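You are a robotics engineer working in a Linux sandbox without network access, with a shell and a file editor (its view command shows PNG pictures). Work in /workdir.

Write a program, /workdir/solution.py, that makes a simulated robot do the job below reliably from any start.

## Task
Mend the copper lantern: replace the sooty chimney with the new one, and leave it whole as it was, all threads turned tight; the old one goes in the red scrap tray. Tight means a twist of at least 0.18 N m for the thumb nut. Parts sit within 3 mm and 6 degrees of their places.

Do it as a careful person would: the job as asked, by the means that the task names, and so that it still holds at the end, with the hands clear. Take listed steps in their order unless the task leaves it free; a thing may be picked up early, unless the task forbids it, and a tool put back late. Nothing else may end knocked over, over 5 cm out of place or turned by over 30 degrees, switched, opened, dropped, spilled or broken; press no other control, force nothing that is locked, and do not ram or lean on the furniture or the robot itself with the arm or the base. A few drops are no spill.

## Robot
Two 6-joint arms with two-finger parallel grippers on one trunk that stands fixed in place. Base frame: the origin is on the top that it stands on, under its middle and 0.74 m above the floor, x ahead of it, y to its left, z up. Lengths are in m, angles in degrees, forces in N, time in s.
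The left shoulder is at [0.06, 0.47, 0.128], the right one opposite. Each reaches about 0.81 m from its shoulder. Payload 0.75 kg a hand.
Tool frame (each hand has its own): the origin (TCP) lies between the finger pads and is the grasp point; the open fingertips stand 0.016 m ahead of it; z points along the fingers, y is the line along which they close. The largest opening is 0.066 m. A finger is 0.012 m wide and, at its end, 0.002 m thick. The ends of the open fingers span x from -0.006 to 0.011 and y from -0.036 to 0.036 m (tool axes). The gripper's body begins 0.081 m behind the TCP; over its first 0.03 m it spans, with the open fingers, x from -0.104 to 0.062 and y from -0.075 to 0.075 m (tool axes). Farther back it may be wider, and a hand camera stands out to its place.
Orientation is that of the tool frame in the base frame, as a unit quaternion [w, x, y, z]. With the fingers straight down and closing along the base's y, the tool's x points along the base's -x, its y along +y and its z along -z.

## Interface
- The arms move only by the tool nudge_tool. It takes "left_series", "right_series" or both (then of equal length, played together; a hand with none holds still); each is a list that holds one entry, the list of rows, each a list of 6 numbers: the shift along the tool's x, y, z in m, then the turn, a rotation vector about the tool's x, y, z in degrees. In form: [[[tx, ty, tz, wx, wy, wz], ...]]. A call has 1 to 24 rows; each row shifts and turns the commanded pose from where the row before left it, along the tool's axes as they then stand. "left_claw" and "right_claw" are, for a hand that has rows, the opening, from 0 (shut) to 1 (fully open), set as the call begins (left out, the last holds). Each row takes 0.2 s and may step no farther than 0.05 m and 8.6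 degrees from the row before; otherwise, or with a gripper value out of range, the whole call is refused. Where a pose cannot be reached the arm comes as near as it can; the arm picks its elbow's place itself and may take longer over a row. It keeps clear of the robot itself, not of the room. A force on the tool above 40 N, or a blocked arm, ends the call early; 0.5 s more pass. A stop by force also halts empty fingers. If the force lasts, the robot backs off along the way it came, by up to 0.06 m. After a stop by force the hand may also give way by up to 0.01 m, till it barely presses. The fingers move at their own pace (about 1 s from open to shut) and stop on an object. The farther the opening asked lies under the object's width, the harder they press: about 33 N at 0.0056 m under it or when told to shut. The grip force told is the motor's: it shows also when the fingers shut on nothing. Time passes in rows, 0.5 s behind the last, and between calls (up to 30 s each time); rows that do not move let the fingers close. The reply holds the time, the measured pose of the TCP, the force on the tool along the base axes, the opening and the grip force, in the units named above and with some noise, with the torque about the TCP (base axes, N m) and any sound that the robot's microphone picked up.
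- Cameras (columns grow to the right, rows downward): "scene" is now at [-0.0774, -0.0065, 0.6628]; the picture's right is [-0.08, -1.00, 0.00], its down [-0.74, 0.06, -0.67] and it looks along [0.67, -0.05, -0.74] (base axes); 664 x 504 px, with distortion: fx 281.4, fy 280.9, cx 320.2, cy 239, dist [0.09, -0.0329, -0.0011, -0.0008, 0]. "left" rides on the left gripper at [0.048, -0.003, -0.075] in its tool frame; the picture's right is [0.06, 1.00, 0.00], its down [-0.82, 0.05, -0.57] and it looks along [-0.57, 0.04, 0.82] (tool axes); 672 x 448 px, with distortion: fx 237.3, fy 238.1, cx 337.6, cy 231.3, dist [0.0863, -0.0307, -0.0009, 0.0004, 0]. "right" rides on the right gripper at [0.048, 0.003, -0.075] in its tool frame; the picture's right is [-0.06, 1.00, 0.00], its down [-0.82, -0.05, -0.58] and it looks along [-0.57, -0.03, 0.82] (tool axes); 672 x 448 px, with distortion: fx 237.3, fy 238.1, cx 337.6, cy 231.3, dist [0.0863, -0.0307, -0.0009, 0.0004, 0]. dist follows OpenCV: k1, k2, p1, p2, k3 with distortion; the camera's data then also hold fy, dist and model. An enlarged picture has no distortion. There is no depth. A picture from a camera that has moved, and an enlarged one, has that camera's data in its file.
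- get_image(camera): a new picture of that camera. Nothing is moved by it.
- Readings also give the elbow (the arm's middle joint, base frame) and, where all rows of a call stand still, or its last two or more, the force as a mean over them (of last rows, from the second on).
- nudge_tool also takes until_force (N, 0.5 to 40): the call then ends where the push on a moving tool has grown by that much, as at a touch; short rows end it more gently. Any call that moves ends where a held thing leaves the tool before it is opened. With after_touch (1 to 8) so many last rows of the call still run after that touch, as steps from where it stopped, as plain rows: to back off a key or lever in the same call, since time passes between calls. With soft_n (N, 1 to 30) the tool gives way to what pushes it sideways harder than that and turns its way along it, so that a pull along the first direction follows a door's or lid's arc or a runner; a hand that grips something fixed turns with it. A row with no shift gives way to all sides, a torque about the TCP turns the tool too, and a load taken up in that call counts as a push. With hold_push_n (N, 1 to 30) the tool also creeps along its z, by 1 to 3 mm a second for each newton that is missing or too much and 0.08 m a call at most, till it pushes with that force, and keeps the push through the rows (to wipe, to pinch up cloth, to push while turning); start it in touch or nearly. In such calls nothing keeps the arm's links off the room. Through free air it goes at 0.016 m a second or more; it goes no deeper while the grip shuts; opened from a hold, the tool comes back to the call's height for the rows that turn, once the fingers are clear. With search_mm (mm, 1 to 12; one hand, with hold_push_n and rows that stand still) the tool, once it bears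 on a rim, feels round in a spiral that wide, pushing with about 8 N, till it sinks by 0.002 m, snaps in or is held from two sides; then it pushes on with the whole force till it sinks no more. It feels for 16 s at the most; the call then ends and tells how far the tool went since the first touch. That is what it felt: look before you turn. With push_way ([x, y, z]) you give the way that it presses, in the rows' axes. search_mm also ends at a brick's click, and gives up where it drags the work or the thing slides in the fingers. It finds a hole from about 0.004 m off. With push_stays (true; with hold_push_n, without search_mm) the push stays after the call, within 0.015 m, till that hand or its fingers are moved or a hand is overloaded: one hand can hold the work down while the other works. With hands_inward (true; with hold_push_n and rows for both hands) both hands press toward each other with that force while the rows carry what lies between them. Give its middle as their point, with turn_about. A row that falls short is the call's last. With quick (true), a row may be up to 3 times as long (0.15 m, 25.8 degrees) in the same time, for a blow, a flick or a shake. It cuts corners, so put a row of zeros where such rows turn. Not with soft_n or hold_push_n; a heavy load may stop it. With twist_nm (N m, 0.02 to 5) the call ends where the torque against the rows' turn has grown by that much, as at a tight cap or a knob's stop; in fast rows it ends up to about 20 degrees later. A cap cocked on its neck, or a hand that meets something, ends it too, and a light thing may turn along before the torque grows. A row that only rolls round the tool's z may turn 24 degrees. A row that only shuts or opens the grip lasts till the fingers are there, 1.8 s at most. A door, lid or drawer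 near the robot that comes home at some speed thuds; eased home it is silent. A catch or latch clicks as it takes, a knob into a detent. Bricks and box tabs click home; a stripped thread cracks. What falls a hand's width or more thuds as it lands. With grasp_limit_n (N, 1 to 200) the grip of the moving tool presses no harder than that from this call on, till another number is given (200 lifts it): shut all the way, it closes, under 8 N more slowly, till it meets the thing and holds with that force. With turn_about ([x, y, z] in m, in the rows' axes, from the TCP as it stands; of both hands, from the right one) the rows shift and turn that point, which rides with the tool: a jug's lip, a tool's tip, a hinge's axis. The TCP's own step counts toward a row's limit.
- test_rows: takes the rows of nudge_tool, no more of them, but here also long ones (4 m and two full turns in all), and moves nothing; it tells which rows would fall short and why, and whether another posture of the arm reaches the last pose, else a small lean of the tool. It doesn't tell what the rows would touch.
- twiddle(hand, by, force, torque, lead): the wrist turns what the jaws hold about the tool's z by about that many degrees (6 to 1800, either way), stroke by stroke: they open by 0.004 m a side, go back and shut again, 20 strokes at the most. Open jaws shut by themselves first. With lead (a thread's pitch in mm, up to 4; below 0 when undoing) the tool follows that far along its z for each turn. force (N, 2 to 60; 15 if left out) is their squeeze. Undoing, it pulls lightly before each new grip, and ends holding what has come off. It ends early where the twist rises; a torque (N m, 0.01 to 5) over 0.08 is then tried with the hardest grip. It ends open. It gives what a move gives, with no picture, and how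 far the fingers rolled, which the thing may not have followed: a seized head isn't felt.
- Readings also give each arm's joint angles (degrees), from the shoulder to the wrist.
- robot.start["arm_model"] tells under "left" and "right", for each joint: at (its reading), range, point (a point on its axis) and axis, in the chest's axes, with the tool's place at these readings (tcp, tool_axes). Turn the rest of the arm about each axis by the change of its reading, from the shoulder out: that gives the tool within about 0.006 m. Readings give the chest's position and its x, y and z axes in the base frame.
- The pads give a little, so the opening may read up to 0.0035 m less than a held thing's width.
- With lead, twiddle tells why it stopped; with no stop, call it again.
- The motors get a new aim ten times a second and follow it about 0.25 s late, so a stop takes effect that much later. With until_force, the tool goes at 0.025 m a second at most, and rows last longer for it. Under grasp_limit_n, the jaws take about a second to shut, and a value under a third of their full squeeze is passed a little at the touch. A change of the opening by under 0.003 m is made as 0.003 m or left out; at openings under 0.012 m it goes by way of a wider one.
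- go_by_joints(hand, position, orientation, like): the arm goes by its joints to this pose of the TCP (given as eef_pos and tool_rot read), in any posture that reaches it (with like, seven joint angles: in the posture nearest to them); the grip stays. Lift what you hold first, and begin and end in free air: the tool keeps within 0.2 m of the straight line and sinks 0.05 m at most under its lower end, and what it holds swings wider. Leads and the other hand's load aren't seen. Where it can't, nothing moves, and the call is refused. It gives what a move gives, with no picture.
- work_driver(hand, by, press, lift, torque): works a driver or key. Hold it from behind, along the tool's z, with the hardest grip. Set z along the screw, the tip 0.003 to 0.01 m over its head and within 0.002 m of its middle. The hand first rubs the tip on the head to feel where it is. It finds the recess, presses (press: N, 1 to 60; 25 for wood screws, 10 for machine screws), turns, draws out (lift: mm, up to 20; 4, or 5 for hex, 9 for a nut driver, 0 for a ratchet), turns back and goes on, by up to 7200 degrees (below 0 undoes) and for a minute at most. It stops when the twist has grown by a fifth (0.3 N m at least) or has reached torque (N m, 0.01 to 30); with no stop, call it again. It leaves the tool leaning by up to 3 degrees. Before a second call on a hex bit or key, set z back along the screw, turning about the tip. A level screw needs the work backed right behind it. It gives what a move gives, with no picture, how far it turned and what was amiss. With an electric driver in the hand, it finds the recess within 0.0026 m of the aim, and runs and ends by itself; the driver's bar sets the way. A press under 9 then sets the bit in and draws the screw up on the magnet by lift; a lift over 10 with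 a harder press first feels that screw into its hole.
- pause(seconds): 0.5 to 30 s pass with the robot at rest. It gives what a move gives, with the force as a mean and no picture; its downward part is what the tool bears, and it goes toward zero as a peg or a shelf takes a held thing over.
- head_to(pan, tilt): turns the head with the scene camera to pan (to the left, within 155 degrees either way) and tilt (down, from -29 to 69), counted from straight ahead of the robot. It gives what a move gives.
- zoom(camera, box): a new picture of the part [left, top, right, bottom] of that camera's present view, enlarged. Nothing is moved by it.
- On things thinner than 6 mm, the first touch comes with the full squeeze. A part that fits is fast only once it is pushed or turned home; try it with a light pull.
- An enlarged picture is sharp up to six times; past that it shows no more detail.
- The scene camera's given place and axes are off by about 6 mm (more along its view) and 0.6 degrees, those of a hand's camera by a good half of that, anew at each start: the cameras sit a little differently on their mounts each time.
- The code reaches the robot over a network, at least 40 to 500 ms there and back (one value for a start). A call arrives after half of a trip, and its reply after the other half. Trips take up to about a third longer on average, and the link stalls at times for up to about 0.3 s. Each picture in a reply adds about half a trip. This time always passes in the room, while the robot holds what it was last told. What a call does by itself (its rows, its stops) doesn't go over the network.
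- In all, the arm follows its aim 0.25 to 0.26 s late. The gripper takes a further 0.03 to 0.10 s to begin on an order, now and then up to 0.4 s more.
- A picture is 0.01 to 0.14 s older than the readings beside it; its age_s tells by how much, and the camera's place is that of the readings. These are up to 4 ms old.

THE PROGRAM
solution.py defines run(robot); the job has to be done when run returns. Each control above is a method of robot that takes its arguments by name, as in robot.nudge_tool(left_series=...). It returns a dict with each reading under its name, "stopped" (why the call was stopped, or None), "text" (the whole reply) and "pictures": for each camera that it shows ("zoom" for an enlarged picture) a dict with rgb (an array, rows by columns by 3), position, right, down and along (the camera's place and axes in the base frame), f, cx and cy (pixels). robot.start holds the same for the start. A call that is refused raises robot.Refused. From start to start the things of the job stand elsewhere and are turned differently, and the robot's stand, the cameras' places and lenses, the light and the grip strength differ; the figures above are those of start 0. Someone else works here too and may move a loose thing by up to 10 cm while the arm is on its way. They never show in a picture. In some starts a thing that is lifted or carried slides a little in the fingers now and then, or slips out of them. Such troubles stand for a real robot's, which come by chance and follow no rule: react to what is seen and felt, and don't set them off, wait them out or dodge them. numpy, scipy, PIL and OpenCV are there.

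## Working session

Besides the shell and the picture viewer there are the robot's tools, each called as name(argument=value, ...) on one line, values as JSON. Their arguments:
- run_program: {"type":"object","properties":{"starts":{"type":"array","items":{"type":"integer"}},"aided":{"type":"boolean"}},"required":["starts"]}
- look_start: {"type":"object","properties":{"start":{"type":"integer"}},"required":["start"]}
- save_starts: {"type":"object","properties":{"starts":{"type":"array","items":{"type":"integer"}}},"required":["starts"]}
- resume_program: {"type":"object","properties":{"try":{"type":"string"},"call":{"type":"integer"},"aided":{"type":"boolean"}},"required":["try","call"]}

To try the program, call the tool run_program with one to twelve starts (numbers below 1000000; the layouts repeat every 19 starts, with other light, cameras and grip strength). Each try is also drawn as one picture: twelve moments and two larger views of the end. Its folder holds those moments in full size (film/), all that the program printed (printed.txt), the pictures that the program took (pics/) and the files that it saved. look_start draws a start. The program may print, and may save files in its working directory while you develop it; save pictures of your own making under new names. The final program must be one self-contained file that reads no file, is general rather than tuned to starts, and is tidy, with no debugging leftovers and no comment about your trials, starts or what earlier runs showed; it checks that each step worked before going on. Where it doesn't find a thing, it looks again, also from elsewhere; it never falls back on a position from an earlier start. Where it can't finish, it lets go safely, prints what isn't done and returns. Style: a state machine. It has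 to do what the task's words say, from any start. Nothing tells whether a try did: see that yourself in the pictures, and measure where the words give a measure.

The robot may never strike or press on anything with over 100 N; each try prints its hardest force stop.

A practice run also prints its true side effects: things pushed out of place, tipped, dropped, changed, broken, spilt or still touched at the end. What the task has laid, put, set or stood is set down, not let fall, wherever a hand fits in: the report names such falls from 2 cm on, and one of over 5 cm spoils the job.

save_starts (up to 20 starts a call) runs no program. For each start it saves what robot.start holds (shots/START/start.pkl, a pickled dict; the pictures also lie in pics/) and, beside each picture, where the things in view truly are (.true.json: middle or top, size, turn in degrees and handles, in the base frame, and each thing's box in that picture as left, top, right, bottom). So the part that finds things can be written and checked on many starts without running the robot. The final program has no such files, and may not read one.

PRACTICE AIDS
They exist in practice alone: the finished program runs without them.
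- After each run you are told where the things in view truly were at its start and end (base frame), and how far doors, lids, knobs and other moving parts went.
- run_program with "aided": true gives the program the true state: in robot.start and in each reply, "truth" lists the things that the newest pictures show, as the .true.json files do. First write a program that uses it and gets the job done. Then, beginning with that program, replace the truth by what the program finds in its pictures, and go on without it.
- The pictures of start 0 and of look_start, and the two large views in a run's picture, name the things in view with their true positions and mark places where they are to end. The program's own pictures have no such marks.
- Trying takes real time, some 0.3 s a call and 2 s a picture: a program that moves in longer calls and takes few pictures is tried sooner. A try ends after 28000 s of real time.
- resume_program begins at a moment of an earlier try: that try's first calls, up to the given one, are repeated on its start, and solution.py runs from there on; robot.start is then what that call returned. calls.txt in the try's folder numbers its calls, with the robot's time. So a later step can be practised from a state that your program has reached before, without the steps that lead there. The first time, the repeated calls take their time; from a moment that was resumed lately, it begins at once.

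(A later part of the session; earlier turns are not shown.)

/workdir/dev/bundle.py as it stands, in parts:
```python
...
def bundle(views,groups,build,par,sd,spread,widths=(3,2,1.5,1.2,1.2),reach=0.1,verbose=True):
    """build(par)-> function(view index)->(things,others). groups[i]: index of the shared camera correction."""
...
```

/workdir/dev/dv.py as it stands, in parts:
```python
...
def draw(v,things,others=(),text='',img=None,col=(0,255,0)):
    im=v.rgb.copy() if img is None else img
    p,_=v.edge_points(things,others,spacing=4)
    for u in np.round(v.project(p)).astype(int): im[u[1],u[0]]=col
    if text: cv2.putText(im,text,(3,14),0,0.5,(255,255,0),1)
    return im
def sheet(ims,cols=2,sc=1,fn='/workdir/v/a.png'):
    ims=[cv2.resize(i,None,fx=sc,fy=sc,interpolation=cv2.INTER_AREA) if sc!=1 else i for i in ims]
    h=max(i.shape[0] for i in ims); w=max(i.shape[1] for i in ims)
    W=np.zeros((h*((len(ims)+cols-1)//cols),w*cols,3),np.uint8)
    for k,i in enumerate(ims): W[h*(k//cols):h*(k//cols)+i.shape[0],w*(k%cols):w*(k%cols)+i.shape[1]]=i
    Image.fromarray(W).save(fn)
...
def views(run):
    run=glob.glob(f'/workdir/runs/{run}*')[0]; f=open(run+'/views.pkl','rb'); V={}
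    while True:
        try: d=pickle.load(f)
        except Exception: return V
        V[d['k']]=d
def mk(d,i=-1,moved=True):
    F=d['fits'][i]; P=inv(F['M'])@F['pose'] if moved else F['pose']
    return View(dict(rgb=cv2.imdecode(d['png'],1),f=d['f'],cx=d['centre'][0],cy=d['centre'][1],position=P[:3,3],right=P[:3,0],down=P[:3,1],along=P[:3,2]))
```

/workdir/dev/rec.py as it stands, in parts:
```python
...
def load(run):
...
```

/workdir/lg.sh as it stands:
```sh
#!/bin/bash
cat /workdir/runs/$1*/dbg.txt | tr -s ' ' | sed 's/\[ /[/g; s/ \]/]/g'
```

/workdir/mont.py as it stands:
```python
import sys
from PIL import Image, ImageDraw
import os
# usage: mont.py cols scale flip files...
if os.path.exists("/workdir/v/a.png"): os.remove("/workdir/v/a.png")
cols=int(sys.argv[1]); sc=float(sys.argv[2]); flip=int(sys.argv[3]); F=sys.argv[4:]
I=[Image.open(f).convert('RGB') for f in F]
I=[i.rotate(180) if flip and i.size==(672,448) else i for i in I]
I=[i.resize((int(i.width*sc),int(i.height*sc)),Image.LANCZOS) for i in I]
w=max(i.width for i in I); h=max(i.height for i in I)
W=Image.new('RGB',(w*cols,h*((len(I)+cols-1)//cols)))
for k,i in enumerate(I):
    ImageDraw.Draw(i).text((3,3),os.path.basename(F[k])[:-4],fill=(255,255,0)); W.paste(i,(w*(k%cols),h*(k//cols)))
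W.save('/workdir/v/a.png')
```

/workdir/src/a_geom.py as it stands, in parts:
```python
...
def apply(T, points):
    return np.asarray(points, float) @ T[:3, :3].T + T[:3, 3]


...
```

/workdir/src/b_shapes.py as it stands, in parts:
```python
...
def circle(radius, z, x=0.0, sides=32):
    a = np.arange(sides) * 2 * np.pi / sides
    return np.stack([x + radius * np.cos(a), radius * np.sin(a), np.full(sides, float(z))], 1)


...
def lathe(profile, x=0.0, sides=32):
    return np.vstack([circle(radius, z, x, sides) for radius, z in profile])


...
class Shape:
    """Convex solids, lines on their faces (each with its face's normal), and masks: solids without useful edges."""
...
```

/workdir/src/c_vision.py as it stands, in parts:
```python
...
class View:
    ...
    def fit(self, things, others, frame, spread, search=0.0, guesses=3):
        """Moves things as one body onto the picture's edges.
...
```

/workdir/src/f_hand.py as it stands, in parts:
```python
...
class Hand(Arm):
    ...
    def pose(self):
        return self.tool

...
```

```bash
cd /workdir; cat dev/bundle.py dev/fit_all.py dev/sv.py; python - <<'E'
import sys; sys.path[:0]=['/workdir/dev']
from dv import *
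for r in ('022_start13','022_start6'):
    V=views(r); print(r,[(k,d['tag']) for k,d in V.items() if k>50 or k<6])
E
```

```text
from dv import *
from scipy.spatial import cKDTree
def seg_res(v,things,meas,nrm):
    """signed distance (along nrm) from measured pixels to nearest like-directed model edge"""
    eye=v.pose[:3,3]; A=[];B=[]
    for s,T in things:
        a,b=s.outline(apply(inv(T),eye)); A.append(v.project(apply(T,a))); B.append(v.project(apply(T,b)))
    A=np.vstack(A);B=np.vstack(B); D=B-A; l=np.linalg.norm(D,axis=1)+1e-9; U=D/l[:,None]
    rel=meas[:,None]-A[None]; t=np.clip((rel*U).sum(2),0,l); off=rel-t[...,None]*U
    d=np.linalg.norm(off,axis=2)+5*np.maximum(np.abs(nrm@U.T)-0.25,0)
    k=d.argmin(1); return (off[np.arange(len(k)),k]*nrm).sum(1)
def bundle(views,groups,build,par,sd,spread,widths=(3,2,1.5,1.2,1.2),reach=0.1,verbose=True):
    """build(par)-> function(view index)->(things,others). groups[i]: index of the shared camera correction."""
    names=list(sd); G=max(groups)+1; p0=dict(par); base=[v.pose.copy() for v in views]; X=np.zeros((G,6)); n=len(names)
    F=pose([0,0,reach])
    def setpose(i,x): views[i].pose=base[i]@F@pose(x[:3],rot(x[3:]))@inv(F)
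    for w in widths:
        b0=build(par); bs=[build({**par,k:par[k]+0.03}) for k in names]
        N=np.diag(np.r_[[sd[k]**-2. for k in names],np.tile(np.array(spread)**-2.,G)]); g=-np.diag(N)*np.r_[[par[k]-p0[k] for k in names],X.ravel()]
        sh=[]
        for i,v in enumerate(views):
            th,ot=b0(i); pts,ways=v.edge_points(th,ot)
            if len(pts)<10: continue
            px,nr=v.normals(pts,ways); off,st=v.steps_across(px,nr,int(2.5*w+1))
            lk=st*np.exp(-0.5*(off/w)**2); tot=lk.sum(1)+1e-9; aim=(lk*off).sum(1)/tot; wt=tot/(tot+0.15)/(2*w)**2
            sh.append((np.minimum(st/0.45,1)*np.exp(-0.5*(off/1.5)**2)).max(1).mean())
            Jp=np.array([-seg_res(v,b(i)[0],px,nr)/0.03 for b in bs]).T.reshape(len(px),n)
            lim=3*v.f/apply(inv(v.pose),pts)[:,2]*MM; wt=wt*(np.abs(Jp).max(1,initial=0)<lim)
            Jc=[]
            for e in np.eye(6): setpose(i,X[groups[i]]+1e-5*e); Jc.append(((v.project(pts)-px)*nr).sum(1)/1e-5)
            setpose(i,X[groups[i]])
            Jm=np.c_[Jp,np.array(Jc).T]; idx=np.r_[np.arange(n),n+6*groups[i]+np.arange(6)]
            N[np.ix_(idx,idx)]+=Jm.T@(Jm*wt[:,None]); g[idx]+=Jm.T@(wt*aim)
        d=np.linalg.solve(N,g)
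        for k,x in zip(names,d): par[k]+=x
        X+=d[n:].reshape(G,6)
        for i in range(len(views)): setpose(i,X[groups[i]])
    C=np.sqrt(np.diag(np.linalg.inv(N)))
    if verbose: print('share',round(np.mean(sh),3),' '.join(f'{k}={par[k]:.2f}({c:.2f})' for k,c in zip(names,C)))
    return X,np.array(sh)
import sys; sys.path[:0]=['/workdir/dev']
from bundle import *
import functools
def foot(p): return Shape([lathe([(p['r0'],0),(66,p['z1']),(p['r2'],p['z2']),(p['r3'],38)],sides=48),
        lathe([(p['g1'],38),(p['g1'],p['gz'])])]+[lathe([(p['rr'],38),(p['ru'],p['top']-1.2),(p['rt'],p['top'])],x,16) for x in(-50,50)],
        [rim(p['g3'],p['gz'])],crease=45)
def cowl(p): return Shape([lathe([(p['cb'],6),(p['cb'],p['cz1']),(p['cw'],p['cz2'])],sides=40),lathe([(p['cw'],p['cz2']),(p['cw2'],p['cz3']),(p['ct'],p['cz4']),(3,40.01)],sides=40)],crease=40)
def yoke(p):
    b=p['yb']; return Shape([np.vstack([block(p['yl'],p['yw'],b,5-b),block(p['yl']-2*b,p['yw']-2*b,0,5)])],[rim(p['yh'],5,x,20) for x in(-50,50)],crease=60,masks=hoop(12.5,3.3,20))
def nut(p): return Shape([lathe([(6.5,0),(6.5,5)],sides=12),lathe([(p['nr'],p['nz']),(p['nr'],15)],sides=12)],[rim(p['nh'],15,sides=12)])
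def globe(p): return Shape([lathe([(p['gr'],0),(p['gr'],90)])],[rim(p['gi'],90)])
def chim(p): return Shape([lathe([(p['hr0'],0),(p['hr'],72)])],[rim(p['hi'],72)])
MK=dict(FOOT=(foot,'r0 z1 r2 z2 r3 g1 gz rr ru top rt g3'),COWL=(cowl,'cb cz1 cw cz2 cw2 cz3 ct cz4'),YOKE=(yoke,'yb yl yw yh'),NUT=(nut,'nr nz nh'),GLOBE=(globe,'gr gi'),CHIMNEY=(chim,'hr0 hr hi'))
@functools.lru_cache(200)
def made(n,vals): return MK[n][0](dict(zip(MK[n][1].split(),vals)))
def shapes(p): return {n:made(n,tuple(p[k] for k in MK[n][1].split())) for n in MK}|{f'FINGERS[{k}]':FINGERS[k] for k in(-1,1)}
par=dict(r0=65,z1=6,r2=62.5,z2=30,r3=58,g1=22.2,g3=17.6,gz=48,rr=2.8,ru=2.9,rt=2.1,top=177.5,cb=29.5,cz1=9,cw=21.3,cz2=11.5,cw2=21,cz3=31,ct=18,cz4=38,yb=.5,yl=124,yw=20,yh=3.8,nr=13,nz=5,nh=3.3,gr=28,gi=24,hr0=15,hr=15,hi=12.3)
sd=dict(r0=1,z1=2,r2=1,z2=2,r3=1,g1=1,g3=1,gz=1,rr=.2,ru=.2,rt=.3,top=2,cb=.1,cz1=1,cw=1,cz2=1,cw2=1,cz3=2,ct=1,cz4=1,yb=.3,yl=.2,yw=.05,yh=.5,nr=.05,nz=.3,nh=.3,gr=.5,gi=1,hr0=.1,hr=.1,hi=.5)
S=shapes(par); vs=[]
for run,ks in (('014',[2,3,22,26,27]),('016',[2,3,21,22,25,26,44,45]),('017',[0,1,3,4,5,7,8,9,11,12,13,15,16,17,18,19,22,23,24,25,26,27,28,29,30,31,32,33,35,36,38,39,40,41,42,43,44])):
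  V=views(run)
  for k in ks:
    F=V[k]['fits'][-1]; moved=not(run=='017' and 21<k<26); v=mk(V[k],moved=moved); v.k=(run,k)
    v.th=F['things'] if moved else [('FOOT',upright([.252,-.040,.01],19*DEG))]
    v.ot=[(n,U) for n,U in v.th if n=='NUT' and abs(U[2,3]-.177)>1e-4]+[(n,U) for n,U in F['others'] if n=='NUT' and U[2,3]>.1]
    v.th=[(n,U) for n,U in v.th if n!='NUT' or abs(U[2,3]-.177)<=1e-4]
    v.fing=[(n,inv(F['pose'])@U) for n,U in F['others'] if 'FING' in n]
    vs.append(v)
def build(p):
    S=shapes(p); return lambda i:([(S[n],U) for n,U in vs[i].th],[(S[n],U) for n,U in vs[i].ot]+[(S[n],vs[i].pose@U) for n,U in vs[i].fing])
def refit(search):
    b=build(par); keep=[]
    for i,v in enumerate(vs):
        for _ in range(2):
            M,sh=v.fit(*b(i),pose(v.th[-1][1][:3,3]),[.006]*3+[2*DEG]*2+[4*DEG],search); v.pose=inv(M)@v.pose
        keep.append(sh)
    print(*[f'{v.k[1]}:{s:.2f}' for v,s in zip(vs,keep)]); return keep
sh=refit(.02); vs=[v for v,s in zip(vs,sh) if s>.55]
bundle(vs,list(range(len(vs))),build,par,sd,[.005]*3+[2*DEG]*3,widths=(5,3,2,1.5,1.2))
refit(0)
pickle.dump([draw(v,*build(par)(i),text=str(v.k)) for i,v in enumerate(vs)],open('/tmp/ims.pkl','wb'))
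sheet([draw(v,*build(par)(i),text=str(v.k)) for i,v in enumerate(vs) if v.k in [('014',3)]+[('017',k) for k in (1,5,19,39,42)]],3)
from dv import *
import json,os
def load(fn,js=None):
    d=json.load(open(js or fn[:-3]+'json')); d['rgb']=np.array(Image.open(fn).convert('RGB')); return View(d)
def scenes():
    for r in sorted(glob.glob('/workdir/runs/021_*')):
        L,_=[],0; f=open(r+'/log.pkl','rb'); st=pickle.load(f)[2]; t=st['truth']; T={x['name']:x for x in (t['things'] if isinstance(t,dict) else t)}
        yield r[-7:],load(sorted(glob.glob(r+'/pics/*scene.png'))[-1]),T
def TP(T,n): return upright([*T[n].get('centre',T[n].get('top'))[:2],.01],T[n]['yaw']*DEG)
022_start13 [(0, 'calib 0.99'), (1, 'find lantern 0.83'), (2, 'find scrap tray 0.64'), (3, 'find new chimney 0.59'), (4, 'lantern 0.86 0.85'), (5, 'lantern 0.88 0.89'), (51, 'globe 0.87 0.85 0.91'), (52, 'lantern 0.92 0.86 0.85'), (53, '- 0.88'), (54, 'globe 0.87'), (55, 'sooty chimney 0.82 0.85 0.95'), (56, 'sooty chimney 0.85 0.83 0.94'), (57, 'lantern 0.92 0.83'), (58, '- 0.86'), (59, 'sooty chimney 0.89'), (60, 'sooty chimney 0.83'), (61, 'sooty chimney 0.76'), (62, 'scrap tray 0.77 0.79'), (63, 'scrap tray 0.65 0.70'), (64, 'new chimney 0.75'), (65, 'new chimney 0.71'), (66, '- 0.79'), (67, 'new chimney 0.74'), (68, 'new chimney 0.83'), (69, 'new chimney 0.81'), (70, 'lantern 0.88 0.84'), (71, 'lantern 0.87 0.82'), (72, 'lantern 0.86 0.81'), (73, 'lantern 0.88 0.81'), (74, 'lantern 0.88 0.81'), (75, 'lantern 0.88 0.81'), (76, 'lantern 0.88 0.81'), (77, 'lantern 0.89 0.81'), (78, 'lantern 0.89 0.83'), (79, 'lantern 0.89 0.84'), (80, 'lantern 0.89 0.85'), (81, 'lantern 0.90 0.85'), (82, 'lantern 0.89 0.86'), (83, 'lantern 0.89 0.85'), (84, 'lantern 0.90 0.83'), (85, 'lantern 0.89 0.85'), (86, 'lantern 0.90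 0.85'), (87, 'lantern 0.90 0.87'), (88, 'lantern 0.89 0.87'), (89, 'lantern 0.89 0.86'), (90, 'lantern 0.89 0.87'), (91, 'lantern 0.89 0.87'), (92, 'lantern 0.89 0.87'), (93, 'lantern 0.90 0.84'), (94, 'lantern 0.90 0.83'), (95, 'lantern 0.89 0.85'), (96, 'lantern 0.90 0.88'), (97, 'lantern 0.90 0.86')]
022_start6 [(0, 'calib 1.00'), (1, 'find lantern 0.80'), (2, 'find scrap tray 0.59'), (3, 'find new chimney 0.63'), (4, 'lantern 0.89 0.88'), (5, 'lantern 0.89 0.88'), (51, 'globe 0.88 0.86 0.94'), (52, 'lantern 0.91 0.85 0.85'), (53, '- 0.85'), (54, 'globe 0.89'), (55, 'sooty chimney 0.84 0.87 0.96'), (56, 'sooty chimney 0.88 0.87 0.96'), (57, 'lantern 0.94 0.88'), (58, '- 0.89'), (59, 'sooty chimney 0.93'), (60, 'sooty chimney 0.89'), (61, 'sooty chimney 0.80'), (62, 'scrap tray 0.82 0.80')]
```

```bash
cd /workdir; python - <<'E'
import json,glob
f=sorted(glob.glob('shots/13/pics/*scene*.true.json'))[0]
d=json.load(open(f))
for t in (d['things'] if isinstance(d,dict) else d): print({k:v for k,v in t.items() if k!='box'})
E
```

```text
{'name': 'new chimney', 'centre': [0.266, 0.103, 0.046], 'size': [0.032, 0.03, 0.072], 'yaw': -159.0, 'tilt': 0, 'foot_top_z': [0.01, 0.082]}
{'name': 'ribbed amber globe', 'centre': [0.255, -0.071, 0.093], 'size': [0.058, 0.058, 0.09], 'yaw': 45.0, 'tilt': 0, 'foot_top_z': [0.048, 0.138]}
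{'name': 'copper cowl', 'centre': [0.255, -0.071, 0.152], 'size': [0.059, 0.059, 0.04], 'yaw': 45.0, 'tilt': 0, 'foot_top_z': [0.132, 0.172]}
{'name': 'brass yoke', 'centre': [0.255, -0.071, 0.189], 'size': [0.124, 0.02, 0.035], 'yaw': 45.0, 'tilt': 0, 'foot_top_z': [0.172, 0.207]}
{'name': 'thumb nut', 'centre': [0.219, -0.106, 0.184], 'size': [0.026, 0.026, 0.015], 'yaw': 45.0, 'tilt': 0, 'foot_top_z': [0.177, 0.192]}
{'name': 'thumb nut', 'centre': [0.29, -0.035, 0.184], 'size': [0.026, 0.026, 0.015], 'yaw': 45.0, 'tilt': 0, 'foot_top_z': [0.177, 0.192]}
{'name': 'sooty chimney', 'centre': [0.255, -0.071, 0.084], 'size': [0.032, 0.03, 0.072], 'yaw': 45.0, 'tilt': 0, 'foot_top_z': [0.048, 0.12]}
{'name': 'scrap', 'top': [0.417, 0.011, 0.014], 'size': [0.124, 0.094], 'yaw': 114.0}
{'name': 'lantern foot', 'centre': [0.255, -0.071, 0.1], 'size': [0.132, 0.132, 0.179], 'yaw': 45.0, 'tilt': 0, 'foot_top_z': [0.01, 0.189]}
{'name': 'red scrap tray', 'centre': [0.417, 0.011, 0.023], 'size': [0.13, 0.1, 0.025], 'yaw': 114.0, 'tilt': 0, 'foot_top_z': [0.01, 0.035]}
{'name': 'grey work board', 'centre': [0.283, -0.099, 0.005], 'size': [0.62, 0.33, 0.01], 'yaw': 45.0, 'tilt': 0, 'foot_top_z': [0.0, 0.01]}
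{'name': 'lantern leaflet', 'centre': [0.285, 0.393, 0.133], 'size': [0.42, 0.193, 0.265], 'yaw': 51.0, 'tilt': 0, 'foot_top_z': [0.0, 0.265]}
```

```bash
cd /workdir; python mont.py 3 0.9 0 runs/022_start13/o0{60,61,62,63,64,65,68,69,72}.jpg
```

```text
(no output)
```

View /workdir/v/a.png

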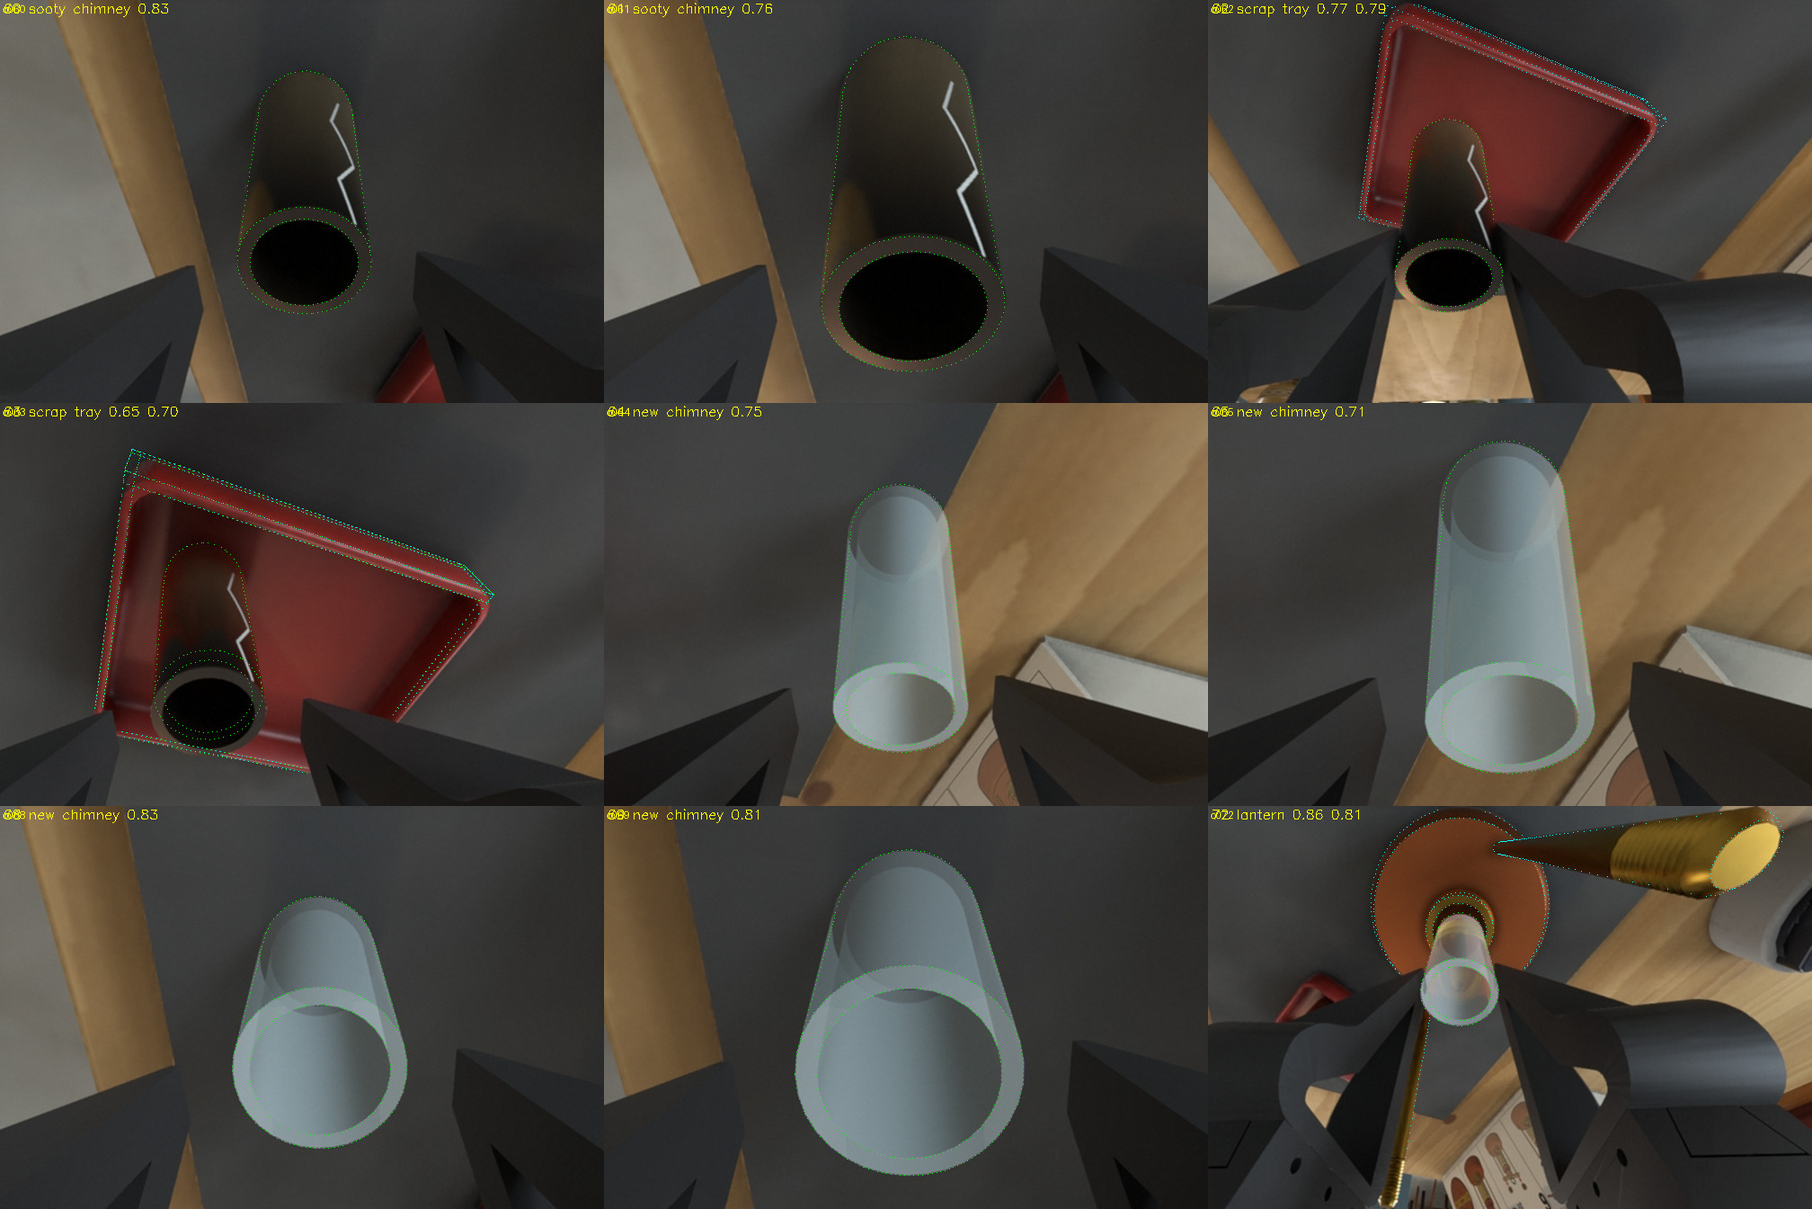

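```bash
cd /workdir; cat > dev/fit_chim.py <<'E'
import sys; sys.path[:0]=['/workdir/dev']
from bundle import *
import functools
@functools.lru_cache(200)
def chim(a,b,c): return Shape([lathe([(a+b,0),(a,72)])],[rim(c,72)])
for name,sel in (('old',(('022_start13',[59,60,61]),('022_start6',[59,60,61]))),('new',(('022_start13',[64,65,67,68,69]),))):
    vs=[]
    for run,ks in sel:
        V=views(run)
        for k in ks:
            F=V[k]['fits'][-1]; v=mk(V[k]); v.th=F['things']; v.fing=[(eval(n),inv(F['pose'])@U) for n,U in F['others'] if 'FING' in n]; vs.append(v)
    for taper in (0.001,1):
        par=dict(r=15.15,t=0,i=12.3); sd=dict(r=1,t=taper,i=1)
        build=lambda p:(lambda i:([(chim(p['r'],p['t'],p['i']),vs[i].th[0][1])],[(s,vs[i].pose@U) for s,U in vs[i].fing]))
        P=[v.pose.copy() for v in vs]
        X,sh=bundle(vs,list(range(len(vs))),build,par,sd,[.02]*3+[4*DEG]*3,widths=(3,2,1.5,1.2,1,1,1))
        print(name,np.c_[X[:,:3]/MM,X[:,3:]/DEG,sh].mean(0))
        for v,p in zip(vs,P): v.pose=p
E
python dev/fit_chim.py
```

```text
share 0.922 r=15.91(0.06) t=0.00(0.00) i=12.76(0.05)
old [-0.09  0.67 -4.78 -0.58  0.38 -0.15  0.92]
share 0.923 r=15.84(0.07) t=0.12(0.07) i=12.71(0.06)
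old [-0.07  0.65 -4.38 -0.42  0.2  -0.06  0.92]
share 0.89 r=16.12(0.06) t=0.00(0.00) i=12.96(0.05)
new [-0.21  0.88 -6.32 -0.75  0.88 -0.27  0.89]
share 0.892 r=16.09(0.08) t=0.03(0.08) i=12.94(0.07)
new [-0.2   0.87 -6.18 -0.7   0.8  -0.22  0.89]
```

```bash
cd /workdir; python - <<'E'
import sys; sys.path[:0]=['/workdir/dev']
from dv import *
ims=[]
for r,k in (('022_start13',63),('022_start6',62),('022_start13',2),('022_start6',2)):
    ims.append(mk(views(r)[k]).rgb)
sheet([np.clip(i*1.4,0,255).astype(np.uint8) for i in ims],2,1.3)
E
```

```text
(no output)
```

View /workdir/v/a.png

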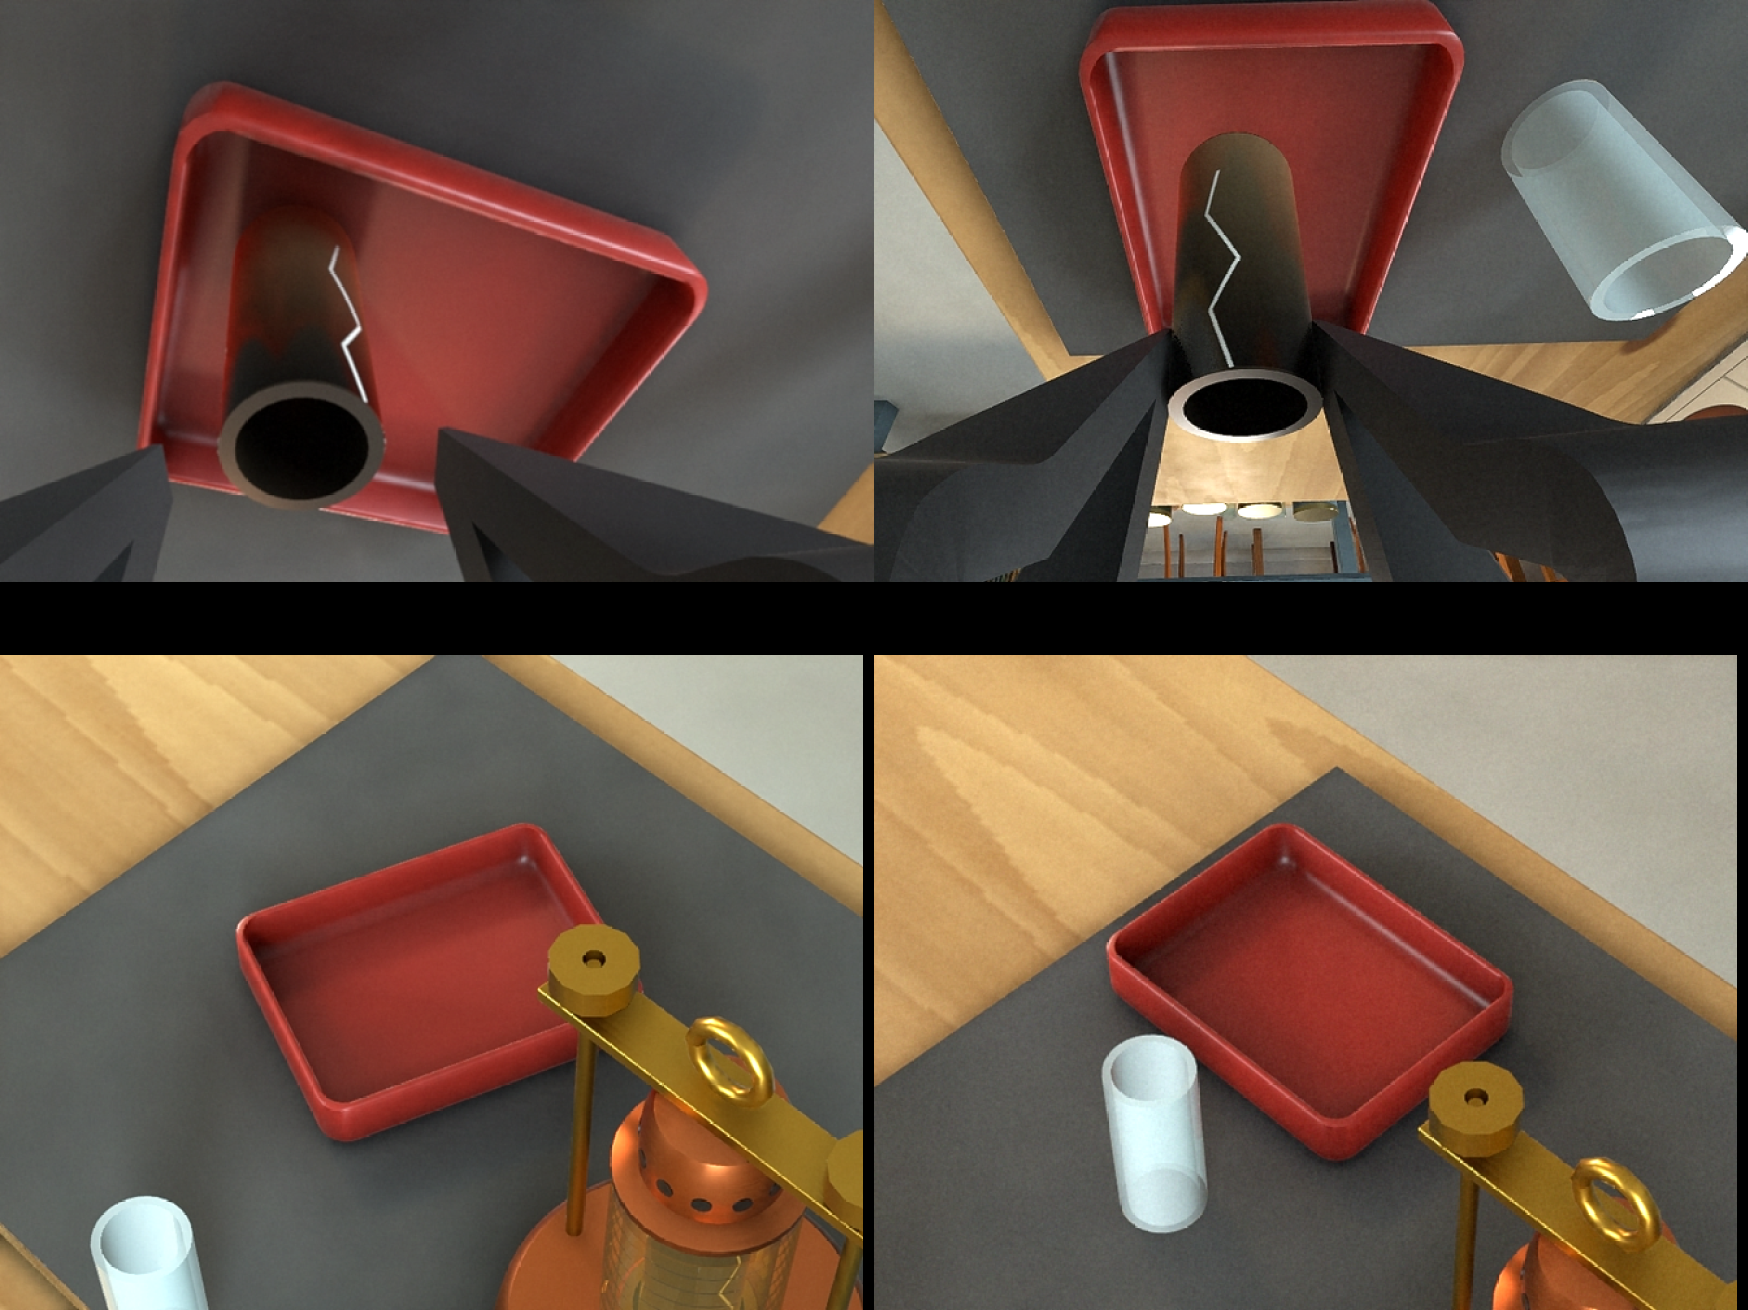

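```bash
cd /workdir; ./lg.sh 022_start13 | grep -E "^ (look|true)" | sed -n '/globe/,$p' | head -52 | cut -c1-170; ./lg.sh 022_start13 | grep shut | tail -8 | cut -c1-140
```

```text
 look globe [256.4 -76.4 47.5] 43.1 rise -3.6 skew [-0.1 -2. -0.] local [-0.3 -0.5 -0.5] 0.4
 true [255 -70 93] [255 -70 100]
 look globe [256.4 -76.7 47.4] 42.9 rise -3.5 skew [-0. -2.1 -0.] local [-0.5 -0.6 -0.6] 0.5
 true [256 -70 107] [254 -70 100]
 look lantern [256.6 -75.8 10.] 43.6 rise -3.7 skew [-0.1 -2. -0.] held [2. 0. 83.4] [0.4 -0.1] to seat [1.3 -0. 13.2]
 true [97 -250 55] [255 -70 100]
 look globe [98.3 -256. 10.] 57.6 rise -1.7 skew [0.1 -2.1 -0.]
 true [255 -70 84] [255 -70 100]
 look sooty chimney [255.9 -77.4 50.] 44.3 rise -4.1 skew [-0.1 -2. -0.] local [-1.5 -0.9 2.] 0.1
 true [255 -70 84] [255 -70 100]
 look sooty chimney [255.7 -77.9 50.4] 43.8 rise -3.7 skew [-0.1 -2.1 -0.] local [-1.9 -1. 2.4] 0.3
 true [254 -70 95] [255 -70 100]
 look lantern [256.5 -75.9 10.] 43.4 rise -3.5 skew [-0. -2. -0.] held [4.4 -0.2 70.8] [-0.7 0.2] to seat [-3.3 -1.5 13.4]
 true [393 -160 46] [255 -70 100]
 look sooty chimney [391.7 -164.8 10.] 12.8 rise -6.6 skew [-0.4 -1.7 0.]
 true [393 -160 46] [255 -70 100]
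 look sooty chimney [391.5 -166.8 10.] 14.6 rise -3.8 skew [-1.5 -1.7 0.]
 true [393 -160 46] [255 -70 100]
 look sooty chimney [391.7 -166. 10.] 17.0 rise -3.4 skew [-1.3 -1.6 0.]
 true [419 -21 90] [255 -70 100]
 look scrap tray [419.9 2.8 10.] 112.8 rise 1.5 skew [-2.5 -1.8 0.] held [16.8 0.7 69.8] [-14.3 -0.4] to seat [149.8 -77.7 10.2]
 true [417 11 23] [255 -70 100]
 look scrap tray [419.5 4.2 10.] 112.6 rise 5.5 skew [-2. -0.5 0.]
 true [266 102 46] [255 -70 100]
 look new chimney [268.9 93.5 10.] 1.4 rise -5.7 skew [-1.1 -2.5 0.]
 true [266 102 46] [255 -70 100]
 look new chimney [268.8 93.7 10.] 0.1 rise -5.8 skew [-1. -2.5 0.]
 true [393 -157 46] [255 -70 100]
 look new chimney [391.2 -165. 10.] -26.2 rise -3.5 skew [-1.7 -1.7 0.]
 true [393 -157 46] [255 -70 100]
 look new chimney [391.2 -162.9 10.] -29.4 rise -7.0 skew [-0.9 -1.9 0.]
 true [393 -157 46] [255 -70 100]
 look new chimney [391.4 -162.9 10.] -30.2 rise -6.7 skew [-0.9 -1.9 0.]
 true [257 -68 122] [255 -70 100]
 look lantern [256.3 -76. 10.] 43.7 rise -3.8 skew [-0.1 -2.1 -0.] held [3.8 0.1 71.9] [-0.6 -0.1] to seat [1.2 -0.8 41.7]
 true [255 -68 96] [255 -70 100]
 look lantern [256.4 -75.7 10.] 43.4 rise -3.6 skew [-0.1 -2. -0.] held [4. 0.1 72.] [-0.6 -0.1] to seat [-0.8 -0.2 16.1]
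 true [256 -66 94] [255 -70 100]
 look lantern [256.3 -75.6 10.] 43.4 rise -3.2 skew [0.1 -2. -0.] held [3.9 0.2 71.9] [-0.6 -0.1] to seat [1.4 1.1 14.3]
 true [256 -66 94] [255 -70 100]
 look lantern [256.3 -75.7 10.] 43.4 rise -3.2 skew [0.1 -2.1 -0.] held [3.5 0.6 71.8] [-0.2 -0.5] to seat [1.4 1. 14.2]
 true [256 -66 94] [255 -70 100]
 look lantern [256.3 -75.6 10.] 43.4 rise -3.2 skew [0.1 -2. -0.] held [3.4 0.6 71.8] [-0.2 -0.5] to seat [1.4 1.1 14.2]
 true [256 -66 94] [255 -70 100]
 look lantern [256.4 -75.5 10.] 43.4 rise -3.3 skew [0. -2.1 -0.] held [3.6 0.7 71.7] [-0.2 -0.6] to seat [1.4 1. 14.3]
 true [255 -67 94] [255 -70 100]
 look lantern [256.2 -75.6 10.] 43.4 rise -3.2 skew [0.1 -2. -0.] held [1.8 1. 71.6] [1.4 -0.9] to seat [1.2 1.1 14.1]
 true [255 -67 94] [255 -70 100]
 look lantern [256. -75.6 10.] 43.2 rise -3.0 skew [0.1 -2. -0.] held [1.8 1. 71.6] [1.3 -0.9] to seat [1.2 1.1 14.3]
 true [256 -67 94] [255 -70 100]
 look lantern [256.2 -75.7 10.] 43.5 rise -3.7 skew [-0.1 -2. -0.] held [1.1 1.1 71.6] [2. -1.] to seat [1.1 0.9 13.8]
 true [255 -67 94] [255 -70 100]
 #181 296.9 r shut/relax 4 [222.3 -110.1 202.9] lag [0.1 1.1 0.4 -0.2 0.1 -0.] F [0.5 2. -1.2] Tz -0.05 w 24.6
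 #211 337.9 r shut/relax 4 [259.3 -73.9 190.2] lag [0.2 1.3 0.2 -0.2 0.1 0.1] F [-0.3 1.9 1.8] Tz 0.01 w 19.4
 #246 384.2 r shut/relax 4 [258.5 -74.3 165.4] lag [0.1 1.2 0.4 -0.5 0.1 0.2] F [0.3 0.4 -0.2] Tz 0.01 w 43.2
 #276 427.6 r shut/relax 4 [257.9 -73.5 131.] lag [0.1 1.2 0.2 -0.5 0.2 0.] F [1.2 2.4 -0.1] Tz 0.04 w 56.2
 #310 474.2 r shut/relax 4 [256.2 -74.2 121.4] lag [0.2 1.2 0.3 -0.4 0.1 0.1] F [0.7 1.4 0.1] Tz -0.01 w 30.4
 #337 508.8 r shut/relax 4 [391.9 -165.6 81.1] lag [0. 1.3 0.1 -0.4 -0. 0.3] F [4.3 3.8 -0.1] Tz -0.03 w 30.2
 #367 548.2 r shut/relax 4 [267.8 92.7 81.8] lag [0.1 1.7 0. -0.5 0.2 0.1] F [1.1 3.1 -0.7] Tz -0.02 w 31.2
 #394 585.4 r shut/relax 4 [393.9 -160.5 81.5] lag [0.1 1.2 0.3 -0.6 0.1 0.2] F [-0.5 -0.3 -1.] Tz 0.04 w 31.2
```

```bash
cd /workdir; cat > /tmp/c2.py <<'E'
import sys; sys.path[:0]=['/workdir/dev']
from dv import *
for run,ks in (('022_start13',[55,56,57,58,59,60,61,62,64,65,66,67,68,69,70,72,73]),('022_start6',[55,56,57,59,60,61,62])):
    V=views(run)
    for k in ks:
        i=[j for j,F in enumerate(V[k]['fits']) if [n for n,_ in F['things']]==['CHIMNEY']][0]; F=V[k]['fits'][i]; v=mk(V[k],i,False); T=F['M']@F['things'][0][1]
        ot=[(eval(n),U) for n,U in F['others']]; out=[]
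        for r,ri in ((15.77,12.62),(16,12.85)):
            S=Shape([lathe([(r,0),(r,72)])],[rim(ri,72)])
            M,sh=v.fit([(S,T)],ot,pose(apply(T,S.middle)),[.005]*3+[2*DEG]*2+[0],.003)
            out+=[((M@T-T)[:3,3]/MM).round(1),((M@T)[:2,2]/DEG).round(1),round(sh,2)]
        print(run[-2:],k,round(F['share'],2),*out)
E
python /tmp/c2.py
```

```text
13 55 0.95 [ 0.2  0.9 -3.3] [0.3 0.5] 0.93 [ 0.6  1.6 -4.9] [0.2 0.5] 0.94
13 56 0.94 [ 0.5  1.5 -3.5] [0.2 0.3] 0.95 [ 0.6  2.4 -5.1] [0.3 0.1] 0.95
13 57 0.92 [ 0.3  1.1 -2.5] [0.5 1.3] 0.92 [ 1.1  3.2 -4.2] [0.1 0.3] 0.94
13 58 0.86 [ 1.1  0.9 -2.5] [-0.8 -1. ] 0.9 [ 1.5  1.1 -3.7] [-0.7 -0.8] 0.93
13 59 0.89 [ 0.8  1.1 -3.6] [ 0.  -0.6] 0.91 [ 1.2  1.4 -5.3] [ 0.1 -0.5] 0.93
13 60 0.83 [ 1.5  1.1 -3. ] [ 0.3 -0.5] 0.89 [ 2.1  1.5 -4.3] [ 0.5 -0.3] 0.89
13 61 0.76 [ 1.3  1.3 -2.6] [0.4 0.2] 0.9 [ 1.8  1.6 -3.6] [0.6 0.5] 0.89
13 62 0.77 [ 1.3  1.  -2.1] [ 0.2 -0.1] 0.86 [ 1.7  1.4 -2.9] [0.4 0.1] 0.85
13 64 0.75 [ 1.   1.6 -2.4] [1.9 1.6] 0.86 [ 1.2  2.2 -3.4] [2.  1.9] 0.88
13 65 0.71 [ 1.1  1.6 -2.2] [-0.1  0.7] 0.87 [ 1.4  2.2 -3.2] [0. 1.] 0.89
13 66 0.79 [ 3.   2.5 -2.3] [0.2 0.9] 0.89 [ 3.5  2.9 -3.1] [0.4 1.1] 0.91
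13 67 0.74 [ 1.9  1.2 -2.8] [-0.6 -0.1] 0.86 [ 2.5  1.7 -4. ] [-0.3  0.1] 0.88
13 68 0.83 [ 1.2  0.8 -3.7] [0.  0.3] 0.89 [ 1.7  1.2 -5.3] [0.1 0.4] 0.9
13 69 0.81 [ 1.2  0.7 -3.5] [-0.   0.3] 0.87 [ 1.6  1.1 -5. ] [0.1 0.4] 0.89
13 70 0.88 [ 0.5  1.4 -2.9] [0.4 0.7] 0.92 [ 0.7  1.9 -4. ] [0.5 0.8] 0.92
13 72 0.86 [ 0.6  1.5 -2.8] [-0.1 -0.4] 0.91 [ 0.6  1.3 -3.8] [0.1 0.3] 0.9
13 73 0.88 [ 0.6  1.5 -2.8] [ 0.1 -0.9] 0.9 [ 0.5  1.3 -3.8] [ 0.3 -0.3] 0.9
t6 55 0.96 [ 0.5  1.4 -3.3] [ 0.1 -0. ] 0.96 [ 0.7  1.8 -4.9] [0.1 0.1] 0.95
t6 56 0.96 [ 0.6  1.7 -3.3] [-0.  0.] 0.96 [ 0.8  2.5 -4.8] [ 0.1 -0.1] 0.97
t6 57 0.94 [ 0.5  1.4 -2.5] [-0.4 -1.2] 0.97 [ 0.8  2.1 -3.7] [-0.4 -1.2] 0.98
t6 59 0.93 [ 0.5  1.2 -3.5] [-0.2  0.2] 0.93 [ 0.7  1.7 -5. ] [-0.2  0.4] 0.95
t6 60 0.89 [-1.7  1.3 -2.5] [-0.3  1. ] 0.95 [-2.3  1.7 -3.5] [-0.6  1.2] 0.94
t6 61 0.8 [-1.6  1.2 -2. ] [-0.7  0.2] 0.94 [-2.2  1.6 -2.8] [-1.   0.4] 0.92
t6 62 0.82 [ 1.3  0.9 -1.2] [1.  0.6] 0.94 [ 1.7  1.3 -1.7] [1.2 0.8] 0.96
```

```bash
cd /workdir; cat > dev/fit_tray.py <<'E'
import sys; sys.path[:0]=['/workdir/dev']
from bundle import *
import functools
@functools.lru_cache(200)
def tray(R,b,bz,zo,zi,o,i):
    def ob(inset,z):
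        c=circle(R-inset,z,sides=16)@rot(UP*np.pi/16); return c+np.sign(c)*[65-R*.98,50-R*.98,0]
    rings=[ob(0,bz),ob(o,zo),ob(i,zi),ob(i,bz)]
    return Shape([np.vstack([ob(b,0),ob(0,bz)])],[(np.vstack([r,r[:1]]),UP) for r in rings[1:3]],[np.vstack([r[[k-1,k]] for r in rings]) for k in range(16)],crease=120)
vs=[]
for run,k in (('022_start13',62),('022_start13',63),('022_start6',62),('022_start13',2),('022_start6',2),('022_start0',2),('022_start4',2)):
    d=views(run)[k]; F=d['fits'][-1]; v=mk(d); v.T=F['things'][0][1]; v.k=k; v.P0=d['fits'][0]['pose']
    v.ot=[(eval(n),inv(F['pose'])@U) for n,U in F['others']]; vs.append(v)
par=dict(R=10,b=2.5,bz=3,zo=24,zi=24,o=0,i=3); sd=dict(R=2,b=1,bz=1,zo=.5,zi=.5,o=.3,i=1)
build=lambda p:(lambda i:([(tray(*p.values()),vs[i].T)],[(s,vs[i].pose@U) for s,U in vs[i].ot]))
for i,v in enumerate(vs):
    M,sh=v.fit(*build(par)(i),v.T,[.01]*3+[2*DEG]*3,.01); v.pose=inv(M)@v.pose
X,sh=bundle(vs,list(range(len(vs))),build,par,sd,[.02]*3+[3*DEG]*3,widths=(4,3,2,1.5,1.2,1,1))
print(sh)
for v in vs: g=gap(v.P0,v.pose); print(v.k,g[:3]/MM,g[3:]/DEG)
sheet([draw(v,*build(par)(i)) for i,v in enumerate(vs[:4])],2)
E
python dev/fit_tray.py
```

```text
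share 0.814 R=10.86(0.23) b=2.50(1.00) bz=2.77(0.44) zo=23.55(0.34) zi=24.50(0.34) o=-0.18(0.12) i=2.51(0.12)
[0.86 0.84 0.84 0.82 0.75 0.77 0.81]
62 [-3.46 -3.57  0.81] [ 0.6  -1.42  0.13]
63 [-4.17 -1.65 -3.26] [ 1.23 -1.18 -0.06]
62 [-4.28  1.88 14.36] [-2.62  0.31  0.08]
2 [13.83 84.45  5.98] [-0.14  0.82 -9.38]
2 [-7.28  3.45 10.49] [-0.11  0.03 -0.17]
2 [-21.92  55.58  -6.16] [ 0.53 -0.27 -6.91]
2 [-9.64  1.58 24.41] [-0.6   0.64 -0.15]
```

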